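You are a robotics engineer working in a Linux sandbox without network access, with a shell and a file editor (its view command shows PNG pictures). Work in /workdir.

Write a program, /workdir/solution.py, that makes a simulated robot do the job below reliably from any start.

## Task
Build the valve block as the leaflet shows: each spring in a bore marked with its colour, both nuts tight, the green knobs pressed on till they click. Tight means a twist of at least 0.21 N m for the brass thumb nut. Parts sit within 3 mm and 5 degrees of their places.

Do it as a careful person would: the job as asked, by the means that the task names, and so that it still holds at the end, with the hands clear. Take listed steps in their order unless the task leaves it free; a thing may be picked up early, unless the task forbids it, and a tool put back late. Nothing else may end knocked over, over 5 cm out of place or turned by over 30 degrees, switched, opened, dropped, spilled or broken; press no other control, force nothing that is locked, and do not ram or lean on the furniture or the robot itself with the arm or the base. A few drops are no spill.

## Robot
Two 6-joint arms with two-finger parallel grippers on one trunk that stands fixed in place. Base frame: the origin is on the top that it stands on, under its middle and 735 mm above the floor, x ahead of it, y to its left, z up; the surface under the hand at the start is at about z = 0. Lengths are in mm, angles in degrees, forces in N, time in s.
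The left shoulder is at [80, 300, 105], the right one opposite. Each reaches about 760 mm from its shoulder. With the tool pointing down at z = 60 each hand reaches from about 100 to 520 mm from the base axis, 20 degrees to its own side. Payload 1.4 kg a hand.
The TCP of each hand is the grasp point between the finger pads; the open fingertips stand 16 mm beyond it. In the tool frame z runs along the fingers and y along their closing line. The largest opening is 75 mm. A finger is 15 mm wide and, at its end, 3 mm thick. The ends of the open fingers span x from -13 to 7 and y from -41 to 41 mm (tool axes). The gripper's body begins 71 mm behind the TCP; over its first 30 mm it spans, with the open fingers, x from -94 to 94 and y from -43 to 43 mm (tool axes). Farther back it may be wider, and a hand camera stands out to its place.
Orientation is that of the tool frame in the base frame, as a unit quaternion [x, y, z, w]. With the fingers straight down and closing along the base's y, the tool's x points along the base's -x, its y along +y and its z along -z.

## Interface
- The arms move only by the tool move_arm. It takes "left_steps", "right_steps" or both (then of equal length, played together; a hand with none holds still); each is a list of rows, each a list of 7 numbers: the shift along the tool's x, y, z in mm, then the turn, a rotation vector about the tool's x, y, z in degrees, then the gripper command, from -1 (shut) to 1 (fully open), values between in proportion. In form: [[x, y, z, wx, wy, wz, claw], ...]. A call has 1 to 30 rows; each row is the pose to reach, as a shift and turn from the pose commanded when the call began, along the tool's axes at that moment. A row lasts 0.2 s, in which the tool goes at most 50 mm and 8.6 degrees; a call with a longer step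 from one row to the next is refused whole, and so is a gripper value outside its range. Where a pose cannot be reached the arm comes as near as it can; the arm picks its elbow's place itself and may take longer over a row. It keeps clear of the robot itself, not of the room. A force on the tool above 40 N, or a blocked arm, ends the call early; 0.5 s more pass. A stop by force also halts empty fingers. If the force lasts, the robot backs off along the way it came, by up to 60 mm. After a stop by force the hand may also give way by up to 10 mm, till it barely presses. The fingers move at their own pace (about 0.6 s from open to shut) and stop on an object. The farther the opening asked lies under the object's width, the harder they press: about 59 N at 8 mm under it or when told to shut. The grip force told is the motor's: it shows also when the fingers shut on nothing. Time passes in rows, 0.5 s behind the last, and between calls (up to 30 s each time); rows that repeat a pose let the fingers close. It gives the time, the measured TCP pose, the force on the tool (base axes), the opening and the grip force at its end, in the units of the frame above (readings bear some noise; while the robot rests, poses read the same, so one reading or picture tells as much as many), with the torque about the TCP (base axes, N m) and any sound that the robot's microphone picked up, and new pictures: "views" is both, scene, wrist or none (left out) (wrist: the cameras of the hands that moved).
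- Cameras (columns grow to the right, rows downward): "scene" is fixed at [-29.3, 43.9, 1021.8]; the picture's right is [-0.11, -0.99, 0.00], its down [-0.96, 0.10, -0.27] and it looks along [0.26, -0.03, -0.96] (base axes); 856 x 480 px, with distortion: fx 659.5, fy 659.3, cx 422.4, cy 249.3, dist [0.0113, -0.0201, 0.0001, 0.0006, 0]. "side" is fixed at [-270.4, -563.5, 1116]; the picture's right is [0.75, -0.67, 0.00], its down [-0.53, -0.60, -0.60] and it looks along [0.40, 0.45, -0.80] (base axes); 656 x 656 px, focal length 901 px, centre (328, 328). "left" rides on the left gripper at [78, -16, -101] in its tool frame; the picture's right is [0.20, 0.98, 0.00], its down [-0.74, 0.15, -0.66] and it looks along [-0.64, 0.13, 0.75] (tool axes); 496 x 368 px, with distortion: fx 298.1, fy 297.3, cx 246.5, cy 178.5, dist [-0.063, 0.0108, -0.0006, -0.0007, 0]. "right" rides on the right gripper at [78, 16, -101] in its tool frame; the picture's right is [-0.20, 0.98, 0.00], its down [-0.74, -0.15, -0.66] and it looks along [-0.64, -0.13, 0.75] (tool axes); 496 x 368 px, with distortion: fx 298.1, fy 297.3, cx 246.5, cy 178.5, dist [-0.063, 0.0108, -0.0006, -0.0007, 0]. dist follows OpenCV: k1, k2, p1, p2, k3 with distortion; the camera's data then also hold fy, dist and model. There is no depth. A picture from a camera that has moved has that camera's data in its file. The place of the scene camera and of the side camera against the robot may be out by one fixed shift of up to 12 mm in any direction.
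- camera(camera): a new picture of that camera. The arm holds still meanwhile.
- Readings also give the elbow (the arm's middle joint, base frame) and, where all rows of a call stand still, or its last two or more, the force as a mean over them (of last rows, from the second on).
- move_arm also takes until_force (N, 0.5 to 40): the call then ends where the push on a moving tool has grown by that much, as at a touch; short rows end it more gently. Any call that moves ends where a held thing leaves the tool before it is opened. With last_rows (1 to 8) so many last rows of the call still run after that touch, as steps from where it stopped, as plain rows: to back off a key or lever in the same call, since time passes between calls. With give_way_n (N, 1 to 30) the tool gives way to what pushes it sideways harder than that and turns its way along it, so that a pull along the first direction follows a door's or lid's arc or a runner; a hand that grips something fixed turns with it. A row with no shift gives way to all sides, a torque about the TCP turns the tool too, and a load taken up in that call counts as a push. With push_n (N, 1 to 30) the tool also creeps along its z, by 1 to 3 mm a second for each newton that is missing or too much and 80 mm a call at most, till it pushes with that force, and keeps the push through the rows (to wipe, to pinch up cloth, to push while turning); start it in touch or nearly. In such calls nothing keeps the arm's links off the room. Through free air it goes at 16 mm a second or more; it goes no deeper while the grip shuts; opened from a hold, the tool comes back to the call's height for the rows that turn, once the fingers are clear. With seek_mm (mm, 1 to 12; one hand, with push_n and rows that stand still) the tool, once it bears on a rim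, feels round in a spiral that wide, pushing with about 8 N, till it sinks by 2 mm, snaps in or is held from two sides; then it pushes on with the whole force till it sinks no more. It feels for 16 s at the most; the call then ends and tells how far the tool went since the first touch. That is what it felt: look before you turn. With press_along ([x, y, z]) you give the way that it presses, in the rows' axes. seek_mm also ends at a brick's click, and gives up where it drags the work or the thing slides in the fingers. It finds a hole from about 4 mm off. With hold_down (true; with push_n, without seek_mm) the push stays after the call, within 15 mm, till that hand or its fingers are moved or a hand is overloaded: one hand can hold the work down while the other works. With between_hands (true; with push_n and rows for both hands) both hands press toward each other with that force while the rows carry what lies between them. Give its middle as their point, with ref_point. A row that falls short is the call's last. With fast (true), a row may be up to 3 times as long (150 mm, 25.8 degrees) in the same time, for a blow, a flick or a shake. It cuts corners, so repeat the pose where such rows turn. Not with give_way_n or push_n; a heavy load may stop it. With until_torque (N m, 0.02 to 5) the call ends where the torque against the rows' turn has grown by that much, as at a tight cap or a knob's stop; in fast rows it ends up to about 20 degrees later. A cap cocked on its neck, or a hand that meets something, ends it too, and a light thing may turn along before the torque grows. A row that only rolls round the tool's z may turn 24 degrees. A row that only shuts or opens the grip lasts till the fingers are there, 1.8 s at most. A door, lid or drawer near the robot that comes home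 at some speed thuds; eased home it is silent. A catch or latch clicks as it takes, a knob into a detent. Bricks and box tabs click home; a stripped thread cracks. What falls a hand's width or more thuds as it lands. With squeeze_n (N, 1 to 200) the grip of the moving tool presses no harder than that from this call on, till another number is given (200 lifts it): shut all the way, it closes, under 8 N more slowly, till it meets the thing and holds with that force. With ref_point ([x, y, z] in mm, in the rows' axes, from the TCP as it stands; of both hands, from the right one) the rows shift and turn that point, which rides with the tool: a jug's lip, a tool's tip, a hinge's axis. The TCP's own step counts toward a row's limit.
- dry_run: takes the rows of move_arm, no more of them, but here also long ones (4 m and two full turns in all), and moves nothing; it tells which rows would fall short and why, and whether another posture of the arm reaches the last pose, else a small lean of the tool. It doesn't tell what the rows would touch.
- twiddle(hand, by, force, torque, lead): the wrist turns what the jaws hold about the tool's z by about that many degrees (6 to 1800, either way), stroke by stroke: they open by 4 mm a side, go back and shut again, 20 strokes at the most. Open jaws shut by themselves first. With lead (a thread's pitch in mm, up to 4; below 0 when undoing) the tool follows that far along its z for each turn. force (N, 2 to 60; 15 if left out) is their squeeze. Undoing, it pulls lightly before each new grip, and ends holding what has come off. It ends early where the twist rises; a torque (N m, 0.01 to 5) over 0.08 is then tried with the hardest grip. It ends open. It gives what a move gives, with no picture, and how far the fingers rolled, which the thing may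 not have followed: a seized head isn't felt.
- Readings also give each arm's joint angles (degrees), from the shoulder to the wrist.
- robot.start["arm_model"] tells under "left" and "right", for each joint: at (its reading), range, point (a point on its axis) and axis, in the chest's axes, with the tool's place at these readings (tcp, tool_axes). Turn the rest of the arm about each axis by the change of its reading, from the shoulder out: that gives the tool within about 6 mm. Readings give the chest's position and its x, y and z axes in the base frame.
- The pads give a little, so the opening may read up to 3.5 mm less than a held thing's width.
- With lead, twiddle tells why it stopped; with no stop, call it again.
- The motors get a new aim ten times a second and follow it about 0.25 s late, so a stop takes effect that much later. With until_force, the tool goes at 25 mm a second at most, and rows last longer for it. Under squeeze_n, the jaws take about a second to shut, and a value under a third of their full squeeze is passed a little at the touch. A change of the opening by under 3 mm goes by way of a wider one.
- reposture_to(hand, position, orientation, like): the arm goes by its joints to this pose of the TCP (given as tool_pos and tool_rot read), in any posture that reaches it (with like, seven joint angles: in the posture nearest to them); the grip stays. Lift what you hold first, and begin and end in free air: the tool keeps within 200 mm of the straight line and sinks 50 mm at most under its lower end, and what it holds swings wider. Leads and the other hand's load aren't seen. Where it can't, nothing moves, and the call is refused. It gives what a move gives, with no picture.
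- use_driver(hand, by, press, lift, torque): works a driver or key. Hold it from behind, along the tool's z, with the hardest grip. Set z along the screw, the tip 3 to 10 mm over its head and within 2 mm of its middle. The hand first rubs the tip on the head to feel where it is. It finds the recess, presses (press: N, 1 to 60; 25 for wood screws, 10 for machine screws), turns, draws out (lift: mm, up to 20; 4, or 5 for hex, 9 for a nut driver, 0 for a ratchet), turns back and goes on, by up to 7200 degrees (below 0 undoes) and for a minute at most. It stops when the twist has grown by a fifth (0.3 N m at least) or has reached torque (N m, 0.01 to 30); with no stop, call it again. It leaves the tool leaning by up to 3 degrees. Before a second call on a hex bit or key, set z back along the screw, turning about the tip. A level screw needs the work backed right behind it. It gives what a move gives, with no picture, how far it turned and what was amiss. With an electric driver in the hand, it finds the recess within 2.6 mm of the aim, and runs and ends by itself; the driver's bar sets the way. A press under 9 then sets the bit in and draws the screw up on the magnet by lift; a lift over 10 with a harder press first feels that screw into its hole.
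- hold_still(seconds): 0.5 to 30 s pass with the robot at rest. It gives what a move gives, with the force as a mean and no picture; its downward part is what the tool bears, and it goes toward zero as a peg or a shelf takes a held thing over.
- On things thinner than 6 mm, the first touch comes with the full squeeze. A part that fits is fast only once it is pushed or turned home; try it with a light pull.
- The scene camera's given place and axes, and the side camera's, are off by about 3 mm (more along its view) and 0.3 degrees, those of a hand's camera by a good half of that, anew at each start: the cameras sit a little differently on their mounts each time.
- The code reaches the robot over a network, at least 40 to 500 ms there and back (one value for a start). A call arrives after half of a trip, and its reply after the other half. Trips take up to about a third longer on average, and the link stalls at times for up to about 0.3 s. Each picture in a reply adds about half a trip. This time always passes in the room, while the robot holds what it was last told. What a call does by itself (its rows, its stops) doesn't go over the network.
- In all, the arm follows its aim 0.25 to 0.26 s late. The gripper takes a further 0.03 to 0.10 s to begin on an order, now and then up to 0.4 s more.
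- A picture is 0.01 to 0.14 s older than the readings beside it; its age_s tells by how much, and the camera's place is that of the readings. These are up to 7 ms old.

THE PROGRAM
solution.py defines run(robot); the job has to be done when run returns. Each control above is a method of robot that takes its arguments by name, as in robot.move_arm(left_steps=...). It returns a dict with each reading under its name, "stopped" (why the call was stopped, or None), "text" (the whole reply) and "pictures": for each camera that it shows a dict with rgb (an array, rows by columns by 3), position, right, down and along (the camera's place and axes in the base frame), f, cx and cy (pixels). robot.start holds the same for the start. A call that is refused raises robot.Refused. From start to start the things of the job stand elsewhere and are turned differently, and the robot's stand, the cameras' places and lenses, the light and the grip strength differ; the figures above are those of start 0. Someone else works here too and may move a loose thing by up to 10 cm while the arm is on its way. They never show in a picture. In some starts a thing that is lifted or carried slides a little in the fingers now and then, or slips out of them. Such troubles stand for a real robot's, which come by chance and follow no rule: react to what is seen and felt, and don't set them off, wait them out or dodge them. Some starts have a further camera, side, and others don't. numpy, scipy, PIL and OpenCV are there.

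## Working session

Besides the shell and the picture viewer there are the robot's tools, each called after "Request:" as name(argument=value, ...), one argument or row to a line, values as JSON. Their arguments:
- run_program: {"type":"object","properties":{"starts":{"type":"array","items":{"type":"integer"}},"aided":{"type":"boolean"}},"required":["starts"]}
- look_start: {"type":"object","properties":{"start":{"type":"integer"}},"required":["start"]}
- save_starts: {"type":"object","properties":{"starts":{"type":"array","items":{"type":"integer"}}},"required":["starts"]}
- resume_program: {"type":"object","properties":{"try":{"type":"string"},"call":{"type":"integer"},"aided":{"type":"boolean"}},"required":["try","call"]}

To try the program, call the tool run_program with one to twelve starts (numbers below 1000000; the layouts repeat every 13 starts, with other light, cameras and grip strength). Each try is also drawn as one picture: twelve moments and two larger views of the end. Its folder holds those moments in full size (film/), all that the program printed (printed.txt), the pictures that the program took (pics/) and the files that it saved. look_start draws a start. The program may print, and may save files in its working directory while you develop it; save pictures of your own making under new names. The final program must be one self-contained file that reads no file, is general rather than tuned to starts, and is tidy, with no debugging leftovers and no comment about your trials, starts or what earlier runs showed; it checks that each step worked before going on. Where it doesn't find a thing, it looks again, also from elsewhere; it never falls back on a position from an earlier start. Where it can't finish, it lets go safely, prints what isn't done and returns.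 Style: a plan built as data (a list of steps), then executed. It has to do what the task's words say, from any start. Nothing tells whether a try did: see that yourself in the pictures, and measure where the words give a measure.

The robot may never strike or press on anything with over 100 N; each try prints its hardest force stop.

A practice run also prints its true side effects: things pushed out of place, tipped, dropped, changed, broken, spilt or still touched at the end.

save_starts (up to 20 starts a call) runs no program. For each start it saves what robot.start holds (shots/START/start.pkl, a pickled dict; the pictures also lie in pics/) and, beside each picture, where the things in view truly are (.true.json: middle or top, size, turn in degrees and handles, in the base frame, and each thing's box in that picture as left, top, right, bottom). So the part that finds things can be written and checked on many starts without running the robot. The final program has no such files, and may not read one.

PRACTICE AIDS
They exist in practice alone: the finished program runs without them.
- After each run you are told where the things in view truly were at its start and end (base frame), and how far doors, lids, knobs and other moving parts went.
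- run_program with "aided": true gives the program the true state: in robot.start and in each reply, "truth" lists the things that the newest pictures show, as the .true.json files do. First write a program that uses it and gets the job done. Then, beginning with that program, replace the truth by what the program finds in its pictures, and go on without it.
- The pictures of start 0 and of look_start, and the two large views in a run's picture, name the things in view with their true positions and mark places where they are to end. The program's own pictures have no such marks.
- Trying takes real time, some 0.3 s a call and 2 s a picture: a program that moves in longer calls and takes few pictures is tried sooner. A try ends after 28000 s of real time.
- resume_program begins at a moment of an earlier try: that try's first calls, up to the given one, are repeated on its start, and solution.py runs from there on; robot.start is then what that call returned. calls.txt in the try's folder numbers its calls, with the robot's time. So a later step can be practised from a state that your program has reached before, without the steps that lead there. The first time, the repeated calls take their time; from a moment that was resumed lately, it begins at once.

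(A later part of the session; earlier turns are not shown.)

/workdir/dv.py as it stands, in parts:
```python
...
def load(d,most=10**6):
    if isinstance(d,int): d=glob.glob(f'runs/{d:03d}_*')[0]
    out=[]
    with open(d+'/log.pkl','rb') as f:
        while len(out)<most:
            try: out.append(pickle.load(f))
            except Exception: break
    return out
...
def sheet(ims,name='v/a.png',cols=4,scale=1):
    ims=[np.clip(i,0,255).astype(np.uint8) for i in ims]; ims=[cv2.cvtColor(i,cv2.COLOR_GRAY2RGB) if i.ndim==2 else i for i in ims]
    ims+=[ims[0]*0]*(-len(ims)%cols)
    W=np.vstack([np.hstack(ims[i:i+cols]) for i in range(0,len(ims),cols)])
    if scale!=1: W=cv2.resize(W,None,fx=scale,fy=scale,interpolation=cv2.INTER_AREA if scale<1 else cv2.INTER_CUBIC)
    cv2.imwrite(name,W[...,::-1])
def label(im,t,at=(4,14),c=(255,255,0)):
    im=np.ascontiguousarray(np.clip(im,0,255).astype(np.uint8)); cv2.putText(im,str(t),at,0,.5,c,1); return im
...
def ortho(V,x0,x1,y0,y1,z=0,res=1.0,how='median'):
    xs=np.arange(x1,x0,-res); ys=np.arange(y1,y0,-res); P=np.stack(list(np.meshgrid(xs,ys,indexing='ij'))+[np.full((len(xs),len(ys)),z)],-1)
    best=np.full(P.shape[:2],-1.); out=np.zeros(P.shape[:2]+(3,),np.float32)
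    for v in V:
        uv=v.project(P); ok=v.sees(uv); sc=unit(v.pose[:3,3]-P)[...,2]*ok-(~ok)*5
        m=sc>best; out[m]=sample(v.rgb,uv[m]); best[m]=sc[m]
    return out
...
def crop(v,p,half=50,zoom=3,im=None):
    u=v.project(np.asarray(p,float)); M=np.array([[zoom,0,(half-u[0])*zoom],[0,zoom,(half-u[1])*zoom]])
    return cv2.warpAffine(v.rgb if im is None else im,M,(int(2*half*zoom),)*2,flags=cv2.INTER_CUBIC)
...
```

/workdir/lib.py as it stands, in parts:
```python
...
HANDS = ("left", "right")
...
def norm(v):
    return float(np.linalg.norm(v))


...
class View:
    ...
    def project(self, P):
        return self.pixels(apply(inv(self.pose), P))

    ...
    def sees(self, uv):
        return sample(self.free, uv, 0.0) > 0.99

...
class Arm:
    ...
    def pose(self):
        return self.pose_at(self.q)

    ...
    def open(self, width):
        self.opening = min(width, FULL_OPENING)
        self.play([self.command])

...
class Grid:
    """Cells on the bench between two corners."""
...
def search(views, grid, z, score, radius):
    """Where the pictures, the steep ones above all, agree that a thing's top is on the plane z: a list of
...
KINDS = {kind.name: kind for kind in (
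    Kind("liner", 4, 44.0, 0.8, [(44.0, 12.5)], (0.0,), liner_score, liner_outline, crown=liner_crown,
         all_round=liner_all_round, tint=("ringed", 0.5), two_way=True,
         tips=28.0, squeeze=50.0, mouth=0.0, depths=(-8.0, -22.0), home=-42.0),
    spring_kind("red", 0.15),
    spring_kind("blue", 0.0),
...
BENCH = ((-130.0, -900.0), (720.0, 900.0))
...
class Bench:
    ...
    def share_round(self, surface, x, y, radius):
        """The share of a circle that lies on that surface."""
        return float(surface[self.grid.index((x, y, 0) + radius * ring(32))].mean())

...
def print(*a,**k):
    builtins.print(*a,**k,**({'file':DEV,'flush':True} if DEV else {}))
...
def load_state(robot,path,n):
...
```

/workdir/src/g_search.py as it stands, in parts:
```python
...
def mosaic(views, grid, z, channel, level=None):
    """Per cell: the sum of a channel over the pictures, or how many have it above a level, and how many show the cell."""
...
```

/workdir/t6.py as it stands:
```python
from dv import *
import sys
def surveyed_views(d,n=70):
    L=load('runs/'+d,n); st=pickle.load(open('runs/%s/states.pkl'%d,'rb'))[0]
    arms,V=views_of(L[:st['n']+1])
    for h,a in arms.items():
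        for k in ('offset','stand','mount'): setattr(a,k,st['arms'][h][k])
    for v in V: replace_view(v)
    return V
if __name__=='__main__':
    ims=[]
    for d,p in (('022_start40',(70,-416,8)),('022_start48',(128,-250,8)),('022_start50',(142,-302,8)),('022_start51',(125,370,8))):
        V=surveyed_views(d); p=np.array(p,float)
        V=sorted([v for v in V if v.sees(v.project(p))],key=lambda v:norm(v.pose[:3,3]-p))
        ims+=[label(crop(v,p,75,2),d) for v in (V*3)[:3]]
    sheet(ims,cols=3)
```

View /workdir/v/a.png

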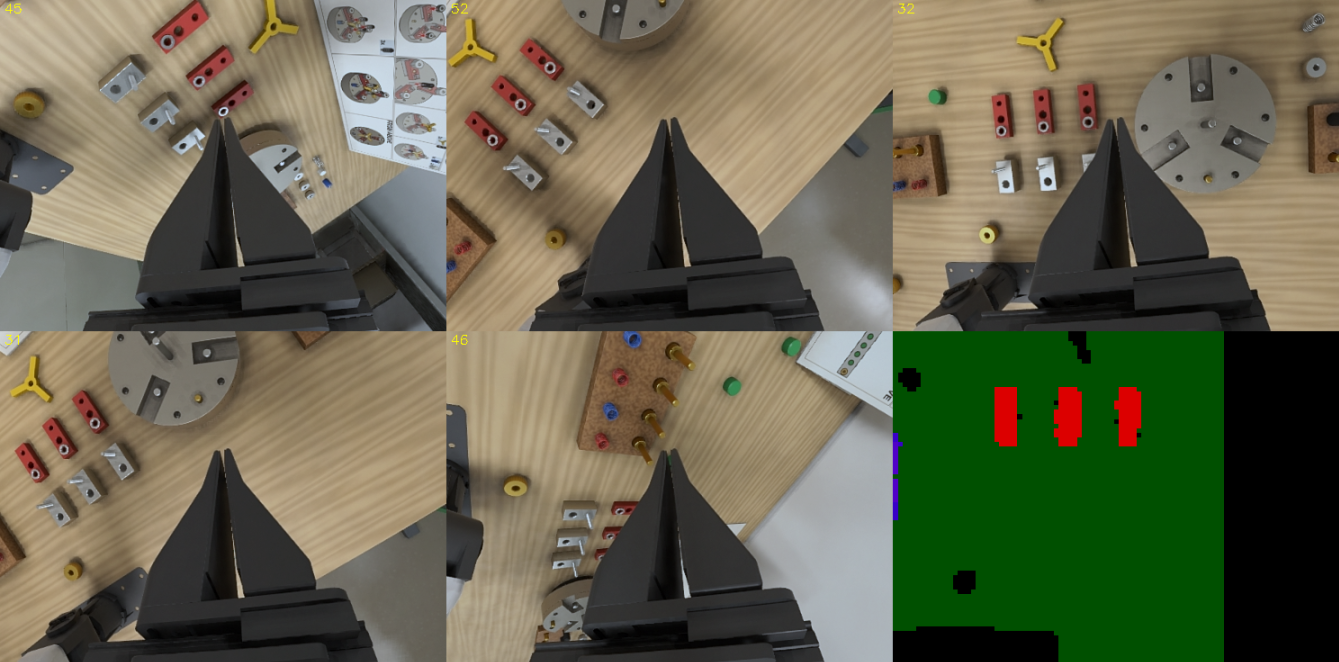

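```bash
cd /workdir && cat src/g_search.py | sed -n 1,75p; grep -n "def channel" -B2 -A42 src/b_view.py; grep -n "def balance" -A22 src/b_view.py; cat dv.py | head -70; grep -n "def surveyed_views" -A16 t6.py
```

```text
# ---------------------------------------------------------------- searching the bench

class Grid:
    """Cells on the bench between two corners."""

    def __init__(self, low, high, cell):
        self.low, self.cell = np.array(low, float), cell
        self.x, self.y = (np.arange(a, b, cell) for a, b in zip(low, high))
        self.shape = (len(self.x), len(self.y))

    def points(self, z, window=(slice(None), slice(None))):
        return np.stack(np.broadcast_arrays(self.x[window[0], None], self.y[None, window[1]], float(z)), -1)

    def index(self, P):
        return tuple(np.clip(np.round((P[..., k] - self.low[k]) / self.cell), 0, self.shape[k] - 1).astype(int) for k in (0, 1))

    def window(self, view):
        """The cells that a picture may show, no more than 55 degrees from straight below its camera."""
        w, h = view.size
        eye = view.pose[:3, 3]
        corners = view.on_plane(np.array([(0, 0), (w, 0), (0, h), (w, h), (w / 2, 0)], float), 0.0)
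        corners = np.clip(np.vstack([corners, eye]), eye - 1.43 * eye[2], eye + 1.43 * eye[2])
        return tuple(slice(a, b + 1) for a, b in zip(self.index(corners.min(0)), self.index(corners.max(0))))


class Plane:
    """A picture laid onto a level plane, for taking means over rings."""

    def __init__(self, view, grid, window, z):
        self.view, self.grid, self.window, self.z = view, grid, window, z
        rows, columns = (w.stop - w.start for w in window)
        x, y = (grid.low[k] + grid.cell * (window[k].start + 4 * np.arange(-(-n // 4)) + 1.5) for k, n in enumerate((rows, columns)))
        coarse = view.project(np.stack(np.broadcast_arrays(x[:, None], y, float(z)), -1)).astype(np.float32)
        self.uv = cv2.resize(coarse, None, fx=4, fy=4, interpolation=cv2.INTER_LINEAR)[:rows, :columns]
        self.seen, self.laid = self.lay(view.free), {}

    def at(self, z):
        return Plane(self.view, self.grid, self.window, z)

    def lay(self, image):
        return cv2.remap(image, self.uv, None, cv2.INTER_LINEAR)

    def mean(self, channel, inner, outer, power=1):
        """The mean of a channel over a ring about each cell; what the picture does not show counts as usual."""
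        if channel not in self.laid:
            image = self.view.channel(channel)
            self.laid[channel] = np.where(self.seen > 0.9, self.lay(image), np.median(image[:180:6, ::6]))
        r = np.arange(-int(outer / self.grid.cell), int(outer / self.grid.cell) + 1) * self.grid.cell
        r = np.hypot(r[:, None], r)
        kernel = np.clip(np.minimum(r - inner + 3 * (inner == 0), outer - r) / self.grid.cell + 0.5, 0, 1)
        return cv2.filter2D(self.laid[channel] ** power, -1, (kernel / kernel.sum()).astype(np.float32))

    def scatter(self, channel, inner, outer):
        return np.sqrt(np.maximum(self.mean(channel, inner, outer, 2) - self.mean(channel, inner, outer) ** 2, 0))


def least(*terms):
    return np.clip(np.minimum.reduce(terms), 0, 1)


def liner_score(top):
    rim, warmth = top.mean("sheen", 8.5, 11), top.mean("warmth", 8.5, 11)
    return least((rim - top.mean("sheen", 0, 6)) / 25, (rim - top.mean("sheen", 14, 17)) / 12,
                 (top.mean("warmth", 14, 17) - warmth) / 22, (26 - warmth) / 10)


def knob_score(top):
    green, around = top.mean("greenness", 0, 8), top.mean("greenness", 16, 20)
    return least(green / 0.1, (green - around) / 0.15, 2 - 3 * top.scatter("greenness", 0, 8) / np.maximum(green, 1e-3))


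def nut_score(top):
    brass = top.mean("brassness", 6, 10.5)
    return least((brass - top.mean("brassness", 17, 20)) / 0.12, 2 - 5 * top.scatter("brassness", 6, 10.5) / np.maximum(brass, 1e-3),
                 2 - top.scatter("brassness", 17, 20) / 0.03)
76-
77-    @functools.lru_cache(maxsize=24)
78:    def channel(self, name):
79-        return CHANNELS[name](self).astype(np.float32)
80-
81-
82-def sample(image, uv, outside=None):
83-    uv = np.asarray(uv, np.float32)
84-    flat = uv.reshape(-1, 2)
85-    if not len(flat):
86-        return np.zeros(uv.shape[:-1] + image.shape[2:], np.float32)
87-    pad = -len(flat) % 512
88-    grid = np.vstack([flat, np.zeros((pad, 2), np.float32)]).reshape(-1, 512, 2)
89-    border = cv2.BORDER_REPLICATE if outside is None else cv2.BORDER_CONSTANT
90-    out = cv2.remap(image, grid, None, cv2.INTER_LINEAR, borderMode=border, borderValue=outside or 0.0)
91-    return out.reshape((-1,) + image.shape[2:])[:len(flat)].reshape(uv.shape[:-1] + image.shape[2:])
92-
93-
94-def _mix(view, weights):
95-    return cv2.transform(view.raw.astype(np.float32), (view.gains * np.array(weights, np.float32))[None])
96-
97-
98-def _share(view, weights):
99-    return _mix(view, weights) / (_mix(view, (1, 1, 1)) + 20.0)
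100-
101-
102-def _tinted(view, red, blue, green):
103-    """1 where the ratios of red and of blue to green, and green itself, lie within these bounds."""
104-    r, g, b = cv2.split(cv2.GaussianBlur(view.rgb, (0, 0), 1.0))
105-    return (r > red[0] * g) & (r < red[1] * g) & (b > blue[0] * g) & (b < blue[1] * g) & (g > green[0]) & (g < green[1])
106-
107-
108-def _ringed(view):
109-    """High about thin dark lines on steel."""
110-    lines = cv2.morphologyEx(np.log(view.channel("light") + 10), cv2.MORPH_BLACKHAT, np.ones((5, 5))) > 0.3
111-    steel = cv2.blur(_tinted(view, (0.88, 1.11), (0.83, 1.2), (55, 500)).astype(np.float32), (9, 9))
112-    return np.minimum(8 * cv2.GaussianBlur(lines * (steel > 0.3).astype(np.float32), (0, 0), 4), 1)
113-
114-
115-WOOD = np.array([161.5, 140.0, 106.0])
116-CHANNELS = {
117-    "light": lambda v: _mix(v, (0.33, 0.34, 0.33)),
118-    "red": lambda v: _mix(v, (1, -0.6, -0.4)),
119-    "green": lambda v: _mix(v, (-1, 1, 0)),
120-    "blue": lambda v: _mix(v, (-0.8, -0.2, 1)),
63:    def balance(self, gain):
64-        """Evens out the colour cast by the grey gripper and the exposure by the bench's wood; where little wood
65-        shows, gain is kept. Gives the gain."""
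66-        w, h = self.size
67-        grey = self.raw[int(0.82 * h):, int(0.32 * w):int(0.68 * w)].reshape(-1, 3)
68-        grey = grey[grey[:, 1] >= np.median(grey[:, 1])].mean(0) + 0.1
69-        self.gains = (grey[1] / grey).astype(np.float32)
70-        seen = self.rgb[::3, ::3][self.free[::3, ::3] > 0] + 1
71-        wood = (np.abs(seen / seen[:, 1:2] - WOOD / WOOD[1]) < 0.06).all(1) & (seen[:, 1] > 60)
72-        if wood.mean() > 0.15:
73-            gain = float(WOOD[1] / np.median(seen[wood, 1]))
74-        self.gains = self.gains * np.float32(gain)
75-        return gain
76-
77-    @functools.lru_cache(maxsize=24)
78-    def channel(self, name):
79-        return CHANNELS[name](self).astype(np.float32)
80-
81-
82-def sample(image, uv, outside=None):
83-    uv = np.asarray(uv, np.float32)
84-    flat = uv.reshape(-1, 2)
85-    if not len(flat):
from lib import *
import pickle,glob,os
from scipy.optimize import least_squares
np.set_printoptions(precision=2,suppress=True,linewidth=170)
def load(d,most=10**6):
    if isinstance(d,int): d=glob.glob(f'runs/{d:03d}_*')[0]
    out=[]
    with open(d+'/log.pkl','rb') as f:
        while len(out)<most:
            try: out.append(pickle.load(f))
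            except Exception: break
    return out
class Fake:
    def __init__(s,start): s.start=start
def views_of(L):
    arms={h:Arm(Fake(L[0][2]),h) for h in HANDS}; V=[]
    for n,(name,kw,r) in enumerate(L):
        if 'left_tool_pos' in r:
            for a in arms.values(): a.take_readings(r)
        for h in HANDS:
            if n and h in r.get('pictures',{}):
                v=arms[h].view(r['pictures'][h]); v.n=n; v.width=arms[h].width; V.append(v)
    return arms,V
def sheet(ims,name='v/a.png',cols=4,scale=1):
    ims=[np.clip(i,0,255).astype(np.uint8) for i in ims]; ims=[cv2.cvtColor(i,cv2.COLOR_GRAY2RGB) if i.ndim==2 else i for i in ims]
    ims+=[ims[0]*0]*(-len(ims)%cols)
    W=np.vstack([np.hstack(ims[i:i+cols]) for i in range(0,len(ims),cols)])
    if scale!=1: W=cv2.resize(W,None,fx=scale,fy=scale,interpolation=cv2.INTER_AREA if scale<1 else cv2.INTER_CUBIC)
    cv2.imwrite(name,W[...,::-1])
def label(im,t,at=(4,14),c=(255,255,0)):
    im=np.ascontiguousarray(np.clip(im,0,255).astype(np.uint8)); cv2.putText(im,str(t),at,0,.5,c,1); return im
def draw_outline(image, view, outline, F, colour=(255, 255, 0), zoom=1):
    shape = outline(apply(inv(F),view.pose[:3,3])) if callable(outline) else outline
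    for part in shape.parts:
        for u in view.project(apply(F, part[0])):
            if np.abs(u).max() < 3000:
                cv2.circle(image, tuple(int(a) for a in (u + 0.5) * zoom), 1 if zoom > 1 else 0, colour, -1)
def ortho(V,x0,x1,y0,y1,z=0,res=1.0,how='median'):
    xs=np.arange(x1,x0,-res); ys=np.arange(y1,y0,-res); P=np.stack(list(np.meshgrid(xs,ys,indexing='ij'))+[np.full((len(xs),len(ys)),z)],-1)
    best=np.full(P.shape[:2],-1.); out=np.zeros(P.shape[:2]+(3,),np.float32)
    for v in V:
        uv=v.project(P); ok=v.sees(uv); sc=unit(v.pose[:3,3]-P)[...,2]*ok-(~ok)*5
        m=sc>best; out[m]=sample(v.rgb,uv[m]); best[m]=sc[m]
    return out
def replay(d,nsurvey=None):
    """calibrated scout from a log"""
    L=load(d); arms,V=views_of(L); b=Bench(arms); sc=Scout(b)
    tags=pickle.load(open(d+'/tags.pkl','rb')) if os.path.exists(d+'/tags.pkl') else []
    sc.views=[v for v in V if (not tags or v.n<tags[0][0])][:nsurvey]
    for v in sc.views: sc.note_body(v)
    sc.adjust(); sc.adjust()
    for v in V:
        replace_view(v); v.free=gripper_mask(v,v.arm.mount,v.width)
    return L,sc,V,tags
def crop(v,p,half=50,zoom=3,im=None):
    u=v.project(np.asarray(p,float)); M=np.array([[zoom,0,(half-u[0])*zoom],[0,zoom,(half-u[1])*zoom]])
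    return cv2.warpAffine(v.rgb if im is None else im,M,(int(2*half*zoom),)*2,flags=cv2.INTER_CUBIC)
def closeups():
    D=pickle.load(open('close.pkl','rb'))
    for s,k,P,v in D: v.rgb=v.rgb.astype(np.float32); v.free=v.free.astype(np.float32)
    return D
def residuals(v,o,F,reach=3):
    out=[]
    for part in o.parts:
        at,uv,n,w=match_edges(v,Outline([part]),inv(v.pose)@F,reach); m=w>.5
        if m.sum()<2: out.append(np.nan); continue
        P=apply(F,at[m]); out.append(np.median(((uv[m]-v.project(P))*n[m]).sum(1)*np.linalg.norm(P-v.pose[:3,3],axis=1)/298))
    return out
def track(d,first=0,last=999):
    """per call: commanded minus read joints (deg)"""
3:def surveyed_views(d,n=70):
4-    L=load('runs/'+d,n); st=pickle.load(open('runs/%s/states.pkl'%d,'rb'))[0]
5-    arms,V=views_of(L[:st['n']+1])
6-    for h,a in arms.items():
7-        for k in ('offset','stand','mount'): setattr(a,k,st['arms'][h][k])
8-    for v in V: replace_view(v)
9-    return V
10-if __name__=='__main__':
11-    ims=[]
12-    for d,p in (('022_start40',(70,-416,8)),('022_start48',(128,-250,8)),('022_start50',(142,-302,8)),('022_start51',(125,370,8))):
13-        V=surveyed_views(d); p=np.array(p,float)
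14-        V=sorted([v for v in V if v.sees(v.project(p))],key=lambda v:norm(v.pose[:3,3]-p))
15-        ims+=[label(crop(v,p,75,2),d) for v in (V*3)[:3]]
16-    sheet(ims,cols=3)
```

```bash
cd /workdir && sed -n 115,140p src/b_view.py; sed -n 76,141p src/g_search.py; cat > t37.py <<'E'
from t6 import *
import sys
rows=[]
for s in map(int,sys.argv[1:]):
    d='037_start%d'%s; V=surveyed_views(d); job=load_state(None,'runs/%s/states.pkl'%d,75); b=job.bench
    tot,cnt=mosaic(V,b.grid,0.,'wood'); t2,c2=mosaic(V,b.grid,18.,'wood')
    o=ortho(V,720,-130,-900,900,res=2.5)
    f=lambda m:cv2.resize(np.ascontiguousarray(m[::-1,::-1]).astype(np.float32),o.shape[1::-1],interpolation=cv2.INTER_NEAREST)
    sh=f(tot/(cnt+1e-3))*255; ch=np.dstack([f(b.height)*4,f(b.bare)*80,f(b.cork)*200])
    rows+=[o,np.dstack([sh]*3),ch,np.dstack([f(t2/(c2+1e-3))*255]*3)]
sheet(rows,cols=2)
E
python3 t37.py 89 83
```

```text
WOOD = np.array([161.5, 140.0, 106.0])
CHANNELS = {
    "light": lambda v: _mix(v, (0.33, 0.34, 0.33)),
    "red": lambda v: _mix(v, (1, -0.6, -0.4)),
    "green": lambda v: _mix(v, (-1, 1, 0)),
    "blue": lambda v: _mix(v, (-0.8, -0.2, 1)),
    "brass": lambda v: _mix(v, (-0.2, 1, -1)),
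    "redness": lambda v: _share(v, (1, -1.5, 0.5)),
    "greenness": lambda v: _share(v, (-1, 1, 0)),
    "blueness": lambda v: np.minimum(_share(v, (-1, 0, 1)), _share(v, (0, -1.5, 1.5))),
    "brassness": lambda v: _share(v, (-0.25, 1.25, -1)) - 2 * np.maximum(_share(v, (-1, 1, 0)), 0),
    "warmth": lambda v: 300 * _share(v, (1, 0, -1)),
    "sheen": lambda v: 60 * np.log(_mix(v, (0, 0, 1)) + 10),
    "wood": lambda v: _tinted(v, (1.09, 1.22), (0.68, 0.82), (35, 235)),
    "cork": lambda v: _tinted(v, (1.27, 1.62), (0.5, 0.76), (25, 200)),
    "orange": lambda v: _tinted(v, (1.62, 2.3), (0.55, 0.82), (30, 160)),
    "steel": lambda v: _tinted(v, (0.9, 1.07), (0.88, 1.15), (85, 500)),
    "ringed": _ringed,
}


def blobs(mask, least, most=1e9):
    n, labels, stats, centres = cv2.connectedComponentsWithStats(mask.astype(np.uint8), connectivity=4)
    return [(centres[k], stats[k, 4], labels == k) for k in range(1, n) if least <= stats[k, 4] <= most]




def spring_score(top, channel, level):
    middle = top.at(top.z - 6)
    colour, around = middle.mean(channel, 0, 6), middle.mean(channel, 14, 18)
    return least((colour - level) / 0.1, (colour - around) / 0.15, 2 - middle.scatter(channel, 14, 18) / 0.05)


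def spool_score(top):
    planes = [top.at(top.z - drop) for drop in (4, 20, 36)]
    return least(*[(plane.mean("brassness", 0, 3) - 0.11) / 0.06 for plane in planes],
                 (top.at(top.z - 48).mean("cork", 11, 16) + planes[0].mean("wood", 9, 14)) / 0.4)


def mosaic(views, grid, z, channel, level=None):
    """Per cell: the sum of a channel over the pictures, or how many have it above a level, and how many show the cell."""
    total, count = np.zeros(grid.shape, np.float32), np.zeros(grid.shape, np.float32)
    for view in views:
        window = grid.window(view)
        plane = Plane(view, grid, window, z)
        laid = plane.lay(view.channel(channel))
        total[window] += (laid if level is None else laid > level) * plane.seen
        count[window] += plane.seen
    return total, count


def search_plate(image, grid, likely):
    """The best of the likely places for a plate's shape in a map of its colour: a list of (score, x, y, yaw)."""
    r = np.arange(-int(135 / grid.cell), int(135 / grid.cell) + 1) * grid.cell
    best, yaws = np.zeros(grid.shape, np.float32), np.zeros(grid.shape)
    for yaw in np.radians(np.arange(0, 180, 3)):
        along = np.abs(r[:, None] * math.cos(yaw) + r * math.sin(yaw))
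        across = np.abs(r * math.cos(yaw) - r[:, None] * math.sin(yaw))
        inside = (along < HALF_LENGTH - 2) & (across < HALF_WIDTH - 2) & ((across > 12) | (along > 70))
        around = (along < HALF_LENGTH + 14) & (across < HALF_WIDTH + 14) & ((along > HALF_LENGTH + 4) | (across > HALF_WIDTH + 4))
        score = cv2.filter2D(image, -1, (inside / inside.sum() - 1.5 * around / around.sum()).astype(np.float32),
                             borderType=cv2.BORDER_REPLICATE)
        yaws[score > best] = yaw
        best = np.maximum(best, score)
    return [(score, x, y, yaws[grid.index(np.array([x, y]))]) for score, x, y in peaks(best * likely, grid, 70.0, 0.12)[:5]]


def peaks(image, grid, apart, lowest):
    """The highest places of a map, so far apart: a list of (height, x, y)."""
    found, image = [], image.copy()
    while image.max() > lowest and len(found) < 20:
        i, j = np.unravel_index(image.argmax(), grid.shape)
        found.append((float(image[i, j]), grid.x[i], grid.y[j]))
        cv2.circle(image, (int(j), int(i)), int(apart / grid.cell), 0, -1)
    return found


def search(views, grid, z, score, radius):
    """Where the pictures, the steep ones above all, agree that a thing's top is on the plane z: a list of
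    (score, x, y), best first."""
    total, count = np.zeros(grid.shape, np.float32), np.zeros(grid.shape, np.float32)
    for view in views:
        window = grid.window(view)
        if min(w.stop - w.start for w in window) < 10:
            continue
        plane = Plane(view, grid, window, z)
        seen = cv2.erode(plane.seen, np.ones((int(1.6 * radius / grid.cell) | 1,) * 2)) > 0.99
        value, weight = score(plane) * seen, seen * unit(view.pose[:3, 3] - grid.points(z, window))[..., 2] ** 3
        total[window] += (0.9 * cv2.dilate(value, np.ones((int(5 / grid.cell) | 1,) * 2)) + 0.1 * value) * weight
        count[window] += weight
    return peaks(cv2.GaussianBlur(total / (count + 0.12), (0, 0), 1.5 / grid.cell), grid, max(1.6 * radius, 15), 0.15)Traceback (most recent call last):
  File "/workdir/t37.py", line 9, in <module>
    sh=f(tot/(cnt+1e-3))*255; ch=np.dstack([f(b.height)*4,f(b.bare)*80,f(b.cork)*200])
       ~^^^^^^^^^^^^^^^^
  File "/workdir/t37.py", line 8, in <lambda>
    f=lambda m:cv2.resize(np.ascontiguousarray(m[::-1,::-1]).astype(np.float32),o.shape[1::-1],interpolation=cv2.INTER_NEAREST)
               ~~~~~~~~~~^^^^^^^^^^^^^^^^^^^^^^^^^^^^^^^^^^^^^^^^^^^^^^^^^^^^^^^^^^^^^^^^^^^^^^^^^^^^^^^^^^^^^^^^^^^^^^^^^^^^^^
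cv2.error: OpenCV(4.12.0) /io/opencv/modules/imgproc/src/resize.cpp:4211: error: (-215:Assertion failed) inv_scale_x > 0 in function 'resize'
```

View /workdir/v/a.png

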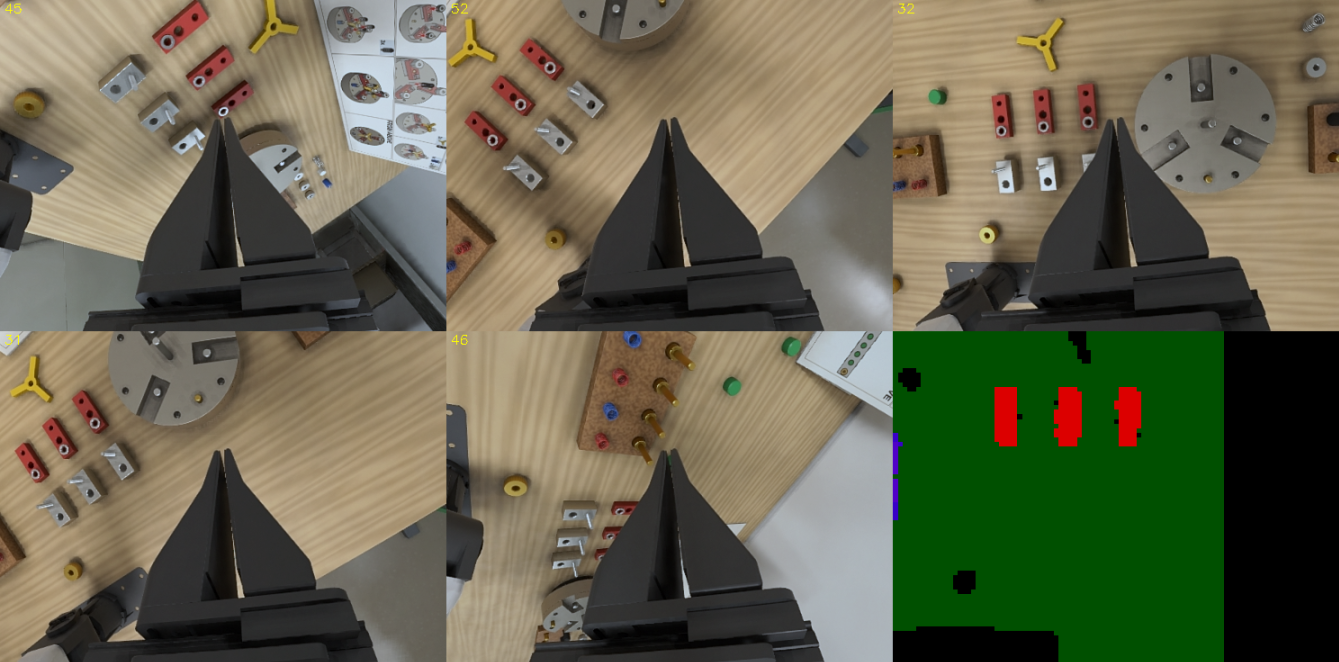

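```bash
cd /workdir && sed -i 's/ortho(V,720,-130,-900,900,res=2.5)/ortho(V,-130,720,-900,900,res=2.5)/' t37.py && python3 t37.py 89 83 && echo ok
```

```text
ok
```

View /workdir/v/a.png

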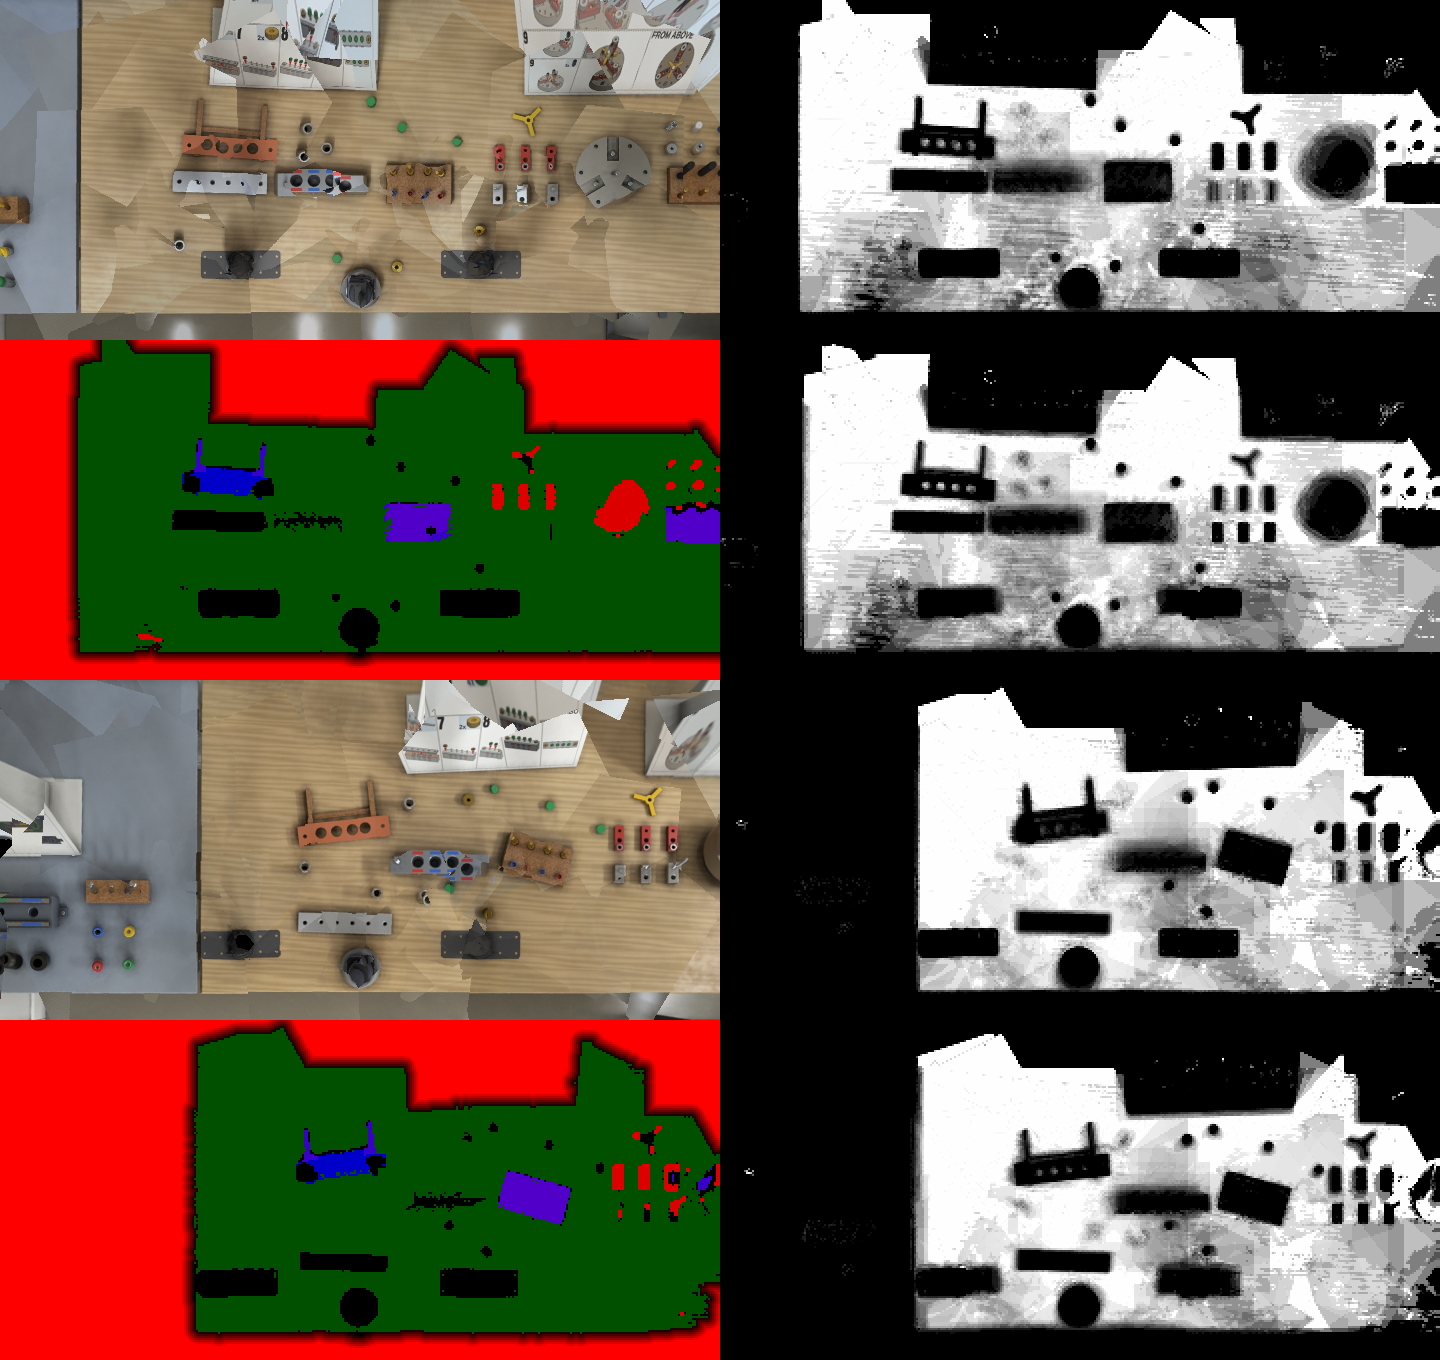

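```bash
cd /workdir && python3 - <<'E'
import re,glob,numpy as np
R=[];W=[]
for f in sorted(glob.glob('runs/037_*/dev.txt')):
    kind=None
    for l in open(f):
        if l.startswith('  pick '): kind=l.split()[1]
        if l.startswith('  reached'): R.append((float(re.findall(r'-?\d+\.\d*',l)[2]),kind,f[5:16]))
        if l.startswith('  width'): W.append((float(re.findall(r'-?\d+\.\d*',l)[4]),kind,f[5:16]))
print(len(R),sorted(R)[:22]); print(sorted(R)[-6:]); print(sorted(W)[:20]); print(sorted(W)[-6:])
E
for s in 78 79 80 81 82 83 84 85 86 87 88; do echo "== $s"; grep "^##" runs/037_start$s/dev.txt | cut -c1-130; done
```

```text
258 [(-17.35, 'nut', '037_start89'), (-16.32, 'nut', '037_start89'), (-15.96, 'nut', '037_start89'), (-15.77, 'nut', '037_start89'), (-15.48, 'nut', '037_start89'), (-15.24, 'nut', '037_start89'), (-14.67, 'nut', '037_start89'), (-8.91, 'knob', '037_start80'), (-4.58, 'nut', '037_start89'), (-3.93, 'knob', '037_start79'), (-3.8, 'knob', '037_start85'), (-3.67, 'knob', '037_start79'), (-3.53, 'liner', '037_start87'), (-3.14, 'nut', '037_start88'), (-2.98, 'red', '037_start89'), (-2.88, 'liner', '037_start84'), (-2.71, 'nut', '037_start84'), (-2.7, 'knob', '037_start81'), (-2.59, 'knob', '037_start82'), (-2.58, 'cover', '037_start82'), (-2.58, 'knob', '037_start84'), (-2.56, 'liner', '037_start81')]
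[(3.13, 'gasket', '037_start84'), (3.49, 'liner', '037_start88'), (3.55, 'cover', '037_start85'), (3.6, 'cover', '037_start86'), (4.38, 'blue', '037_start89'), (5.17, 'nut', '037_start82')]
[(-16.72, 'nut', '037_start89'), (-16.45, 'nut', '037_start89'), (-16.41, 'nut', '037_start89'), (-15.58, 'nut', '037_start89'), (-15.3, 'nut', '037_start89'), (-14.86, 'nut', '037_start89'), (-13.32, 'nut', '037_start89'), (-4.43, 'nut', '037_start89'), (-4.22, 'knob', '037_start80'), (-4.04, 'knob', '037_start78'), (-3.49, 'gasket', '037_start83'), (-3.44, 'nut', '037_start88'), (-2.7, 'blue', '037_start80'), (-2.2, 'nut', '037_start85'), (-2.11, 'knob', '037_start78'), (-2.07, 'nut', '037_start78'), (-2.01, 'spool', '037_start87'), (-1.99, 'knob', '037_start81'), (-1.95, 'cover', '037_start82'), (-1.95, 'spool', '037_start88')]
[(1.53, 'gasket', '037_start78'), (1.57, 'red', '037_start80'), (1.61, 'knob', '037_start80'), (1.63, 'knob', '037_start84'), (1.82, 'liner', '037_start88'), (2.55, 'knob', '037_start88')]
== 78
## stock 6 2 2 6 1 1 2 3
## TROUBLE call 118 liner 57.0: the liner is not where it was
## stock 6 2 3 7 1 1 2 3
## TROUBLE call 247 spool -57.0: the spool is not where it was
## stock 6 2 2 7 1 1 2 3
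## relay cover [238.93 251.7   21.6 ] [-0.02  0.03  1.  ] -> [ 30. 120.   0.] [0. 0. 1.] call 385
## TROUBLE call 783 knob 57.0: no knob is to be seen
## stock 6 2 2 6 1 1 2 4
== 79
## stock 6 2 2 8 1 1 2 4
## TROUBLE call 77 liner -57.0: the liner is not where it was
## stock 7 2 2 9 1 1 2 4
## stopped stopped in row 8 (left hand): the held thing left the tool; the commanded pose is now the measured one call 170
## TROUBLE call 172 liner 19.0: the liner slipped out of the left hand
## stock 7 2 2 9 1 1 2 4
## relay liner [247.76 228.84  12.5 ] [-0.83  0.56 -0.  ] -> [190.   -42.    11.56] [-0.  1. -0.] call 235
## relay liner [192.82 -19.16  12.51] [ 0.01  1.   -0.  ] -> [ 344.14 -116.85   12.  ] [-0.64  0.77 -0.  ] call 254
## relay liner [ 326.88 -102.56   12.5 ] [-0.64  0.77 -0.  ] -> [190. -60.  44.] [ 0.  0. -1.] call 268
## relay cover [310.28 323.55  14.38] [-0.01  0.08  1.  ] -> [150. -20.   0.] [0. 0. 1.] call 418
## relay knob [  72.  -420.     7.5] [0. 0. 1.] -> [ 330.11 -100.07    0.18] [-0.02  0.01  1.  ] call 825
== 80
## stopped stopped in row 5 (left hand): the arm was blocked; the commanded pose is now the measured one call 15
## stock 8 2 2 7 1 1 2 4
## TROUBLE call 554 knob -57.0: the knob is not where it was
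## stopped stopped in row 5 (left hand): the arm was blocked; the commanded pose is now the measured one call 570
## stock 6 2 2 7 1 1 2 4
== 81
## stock 7 2 2 7 1 1 2 4
## relay cover [320.31 187.39  20.83] [0. 0. 1.] -> [170.   0.   0.] [0. 0. 1.] call 217
## TROUBLE call 598 knob 19.0: the knob is not where it was
## stock 5 2 2 7 1 1 2 4
== 82
## stock 7 2 2 7 0 1 2 4
## TROUBLE call 209 gasket 0.0: no gasket is to be seen
## stock 5 2 2 10 1 1 2 4
## relay cover [446.39 294.78  15.95] [0.03 0.16 0.99] -> [170. 140.   0.] [0. 0. 1.] call 276
== 83
## stock 6 2 2 7 1 1 2 4
## drag nut [ 138.53 -319.08    0.  ] by [35.69 -4.7   0.  ] right tool z [-0.2   0.51 -0.84] call 427
== 84
## stock 7 2 2 7 1 1 2 4
## TROUBLE call 81 liner -57.0: the liner is not where it was
## stock 7 3 2 8 1 1 2 4
## relay cover [319.95 314.26  14.16] [-0.01  0.08  1.  ] -> [170. -60.   0.] [0. 0. 1.] call 310
== 85
## stock 5 2 2 8 1 1 3 4
## stopped stopped in row 8 (right hand): the held thing left the tool; the commanded pose is now the measured one call 185
## TROUBLE call 187 spool -19.0: the spool slipped out of the right hand
## stock 6 2 2 8 1 1 2 4
## relay spool [ 329.54 -331.04   27.19] [-0.79  0.61  0.  ] -> [329.98 -59.98   0.01] [ 0. -0.  1.] call 250
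== 86
## stock 6 2 2 8 1 1 2 4
## relay cover [450.21  25.49  14.63] [ 0.35 -0.02  0.94] -> [168.93   0.     4.44] [ 0.18 -0.    0.98] call 252
== 87
## stock 7 2 2 7 1 1 2 4
## relay cover [444.49 285.    18.52] [ 0.06 -0.18  0.98] -> [170.  80.   0.] [0. 0. 1.] call 240
== 88
## stock 5 2 3 8 1 1 2 5
```

```bash
cd /workdir && cat > t38.py <<'E'
from dv import *
import re
for s in range(78,90):
    d='runs/037_start%d'%s; T=open(d+'/dev.txt').read(); L=load(d)
    F=[(max(abs(np.array(r[h+'_ft_force']))),n,h,r[h+'_ft_force'],r[h+'_tool_pos']) for n,(_,_,r) in enumerate(L) for h in HANDS if h+'_ft_force' in r]
    print(s,'max force',[(round(f[0]),f[1]) for f in sorted(F)[::-1][:6]])
    for m in re.finditer(r'  pick (.*) call (\d+)\n(?:  .*\n){0,3}?  reached \[(.*)\]\n  width (.*)',T):
        z=float(m[3].split()[2])
        if z<-3.4 and s!=89 or -5<z<-4:
            n=int(m[2]); h='left' if 'left' in m[1] else 'right'
            print('   ',m[1],n,z,m[4][-12:],[L[k][2][h+'_ft_force'][2] for k in range(n+1,n+9) if h+'_ft_force' in L[k][2]])
E
python3 t38.py
```

```text
78 max force [(7, 392), (6, 536), (6, 470), (6, 471), (6, 514), (6, 491)]
79 max force [(7, 807), (6, 633), (5, 683), (5, 793), (5, 763), (4, 472)]
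    knob right merit 0.97 score 0.98 [336. -44.   0.] tilt 0 yaw 40 gape 40 775 -3.67 -0.03 -0.67] [0.2, 0.5, -0.3, 0.0, 0.7, 0.0, 0.6, 0.0]
    knob right merit 0.97 score 0.97 [ 472. -448.    0.] tilt 0 yaw -20 gape 40 791 -3.93 -0.18 -1.37] [-1.7, -0.2, 0.3, 0.6, -0.2, -0.5, -1.6, 0.4]
80 max force [(6, 330), (6, 276), (5, 677), (5, 676), (5, 256), (5, 176)]
    knob right merit 0.80 score 0.97 [ 474.07 -239.39    0.  ] tilt 8 yaw -3 gape 40 619 -8.91  0.38 -4.22] [1.4, 1.1, 2.2, 2.0, 0.6, 2.9, 0.0, -2.6]
81 max force [(6, 687), (6, 254), (5, 374), (5, 457), (4, 272), (4, 672)]
82 max force [(7, 337), (6, 621), (5, 316), (5, 620), (4, 602), (4, 314)]
83 max force [(9, 437), (6, 458), (6, 613), (6, 630), (6, 464), (5, 601)]
84 max force [(6, 290), (6, 549), (5, 530), (5, 627), (5, 193), (5, 296)]
85 max force [(6, 642), (6, 522), (5, 683), (5, 560), (5, 545), (5, 350)]
    knob right merit 0.95 score 0.60 [ 442. -150.    0.] tilt 0 yaw 10 gape 40 686 -3.8 -0.02  0.32] [-1.1, -0.3, -1.3, 0.2, -2.0, -0.2, 1.2, -0.7]
86 max force [(8, 242), (6, 255), (6, 615), (5, 568), (5, 628), (5, 616)]
87 max force [(5, 600), (4, 644), (4, 601), (4, 119), (4, 342), (4, 316)]
    liner right merit 0.92 score 0.88 [176. 124.   0.] tilt 0 yaw 150 gape 43 119 -3.53 7 0.2  0.56] [-0.6, -3.0, 1.0, -1.0, 0.8, 0.1, -3.1, -0.5]
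88 max force [(7, 573), (5, 557), (5, 116), (5, 240), (5, 67), (5, 500)]
89 max force [(26, 584), (25, 1029), (25, 954), (25, 731), (24, 879), (24, 656)]
    nut right merit 0.25 score 0.87 [ 145.73 -300.62    0.  ] tilt 25 yaw -36 gape 45 501 -4.58  0.37 -4.43] [-0.2, 0.0, 5.8, 5.2, 7.7, 0.2, 0.5, 0.2]
```

```bash
cd /workdir && cat > t39.py <<'E'
from t6 import *
d='037_start78'; V=surveyed_views(d,90); p=np.array([-17,-150,8.])
W=sorted([v for v in V if v.sees(v.project(p)) or (0<v.project(p)[0]<496 and 0<v.project(p)[1]<368)],key=lambda v:norm(v.pose[:3,3]-p))
print([(v.n,v.arm.hand,v.pose[:3,3].round().tolist(),bool(v.sees(v.project(p)))) for v in W])
sheet([label(crop(v,p,60,2),v.n) for v in W[:10]],cols=5)
k=KINDS['knob']; print(search(V,Grid(*BENCH,2.0),15,k.look,k.radius)[:8])
job=load_state(None,'runs/%s/states.pkl'%d,90); b=job.bench
print(b.share_round(b.bare,-17,-150,21),b.share_round(b.bare,-17,-150,110))
E
python3 t39.py; grep -A12 "^body" runs/037_start78/dev.txt | grep "^  knob"
```

```text
[(47, 'right', [-40.0, -104.0, 366.0], False), (48, 'right', [85.0, -83.0, 367.0], True), (9, 'left', [59.0, -36.0, 376.0], True), (49, 'right', [200.0, -144.0, 369.0], True), (37, 'right', [49.0, 44.0, 377.0], True), (73, 'right', [304.0, 31.0, 237.0], True), (19, 'left', [-29.0, 109.0, 365.0], True), (64, 'left', [306.0, 69.0, 236.0], True), (36, 'right', [184.0, 17.0, 379.0], True), (50, 'right', [271.0, -278.0, 368.0], True), (63, 'left', [237.0, 225.0, 165.0], True), (35, 'right', [306.0, -70.0, 379.0], True), (51, 'right', [233.0, -424.0, 369.0], False), (43, 'right', [45.0, -577.0, 302.0], True), (34, 'right', [387.0, -230.0, 380.0], True), (33, 'right', [380.0, -410.0, 378.0], True), (32, 'right', [282.0, -559.0, 375.0], True)]
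[(0.9878392815589905, np.float64(120.0), np.float64(-54.0)), (0.954837441444397, np.float64(484.0), np.float64(-242.0)), (0.949467658996582, np.float64(-16.0), np.float64(-152.0)), (0.6226998567581177, np.float64(-40.0), np.float64(840.0)), (0.3115580677986145, np.float64(-26.0), np.float64(832.0)), (0.2744961678981781, np.float64(222.0), np.float64(226.0)), (0.2289534956216812, np.float64(-44.0), np.float64(856.0)), (0.21874254941940308, np.float64(-26.0), np.float64(850.0))]
1.0 0.625
  knob (120,-54,0 0.99) (484,-242,0 0.95) (-16,-152,0 0.95)
  knob (120,-54,0 0.99) (-16,-150,0 0.97) (486,-242,0 0.96)
  knob (120,-54,0 0.99) (-16,-148,0 0.97) (486,-242,0 0.96)
  knob (224,232,0 0.98 M)
```

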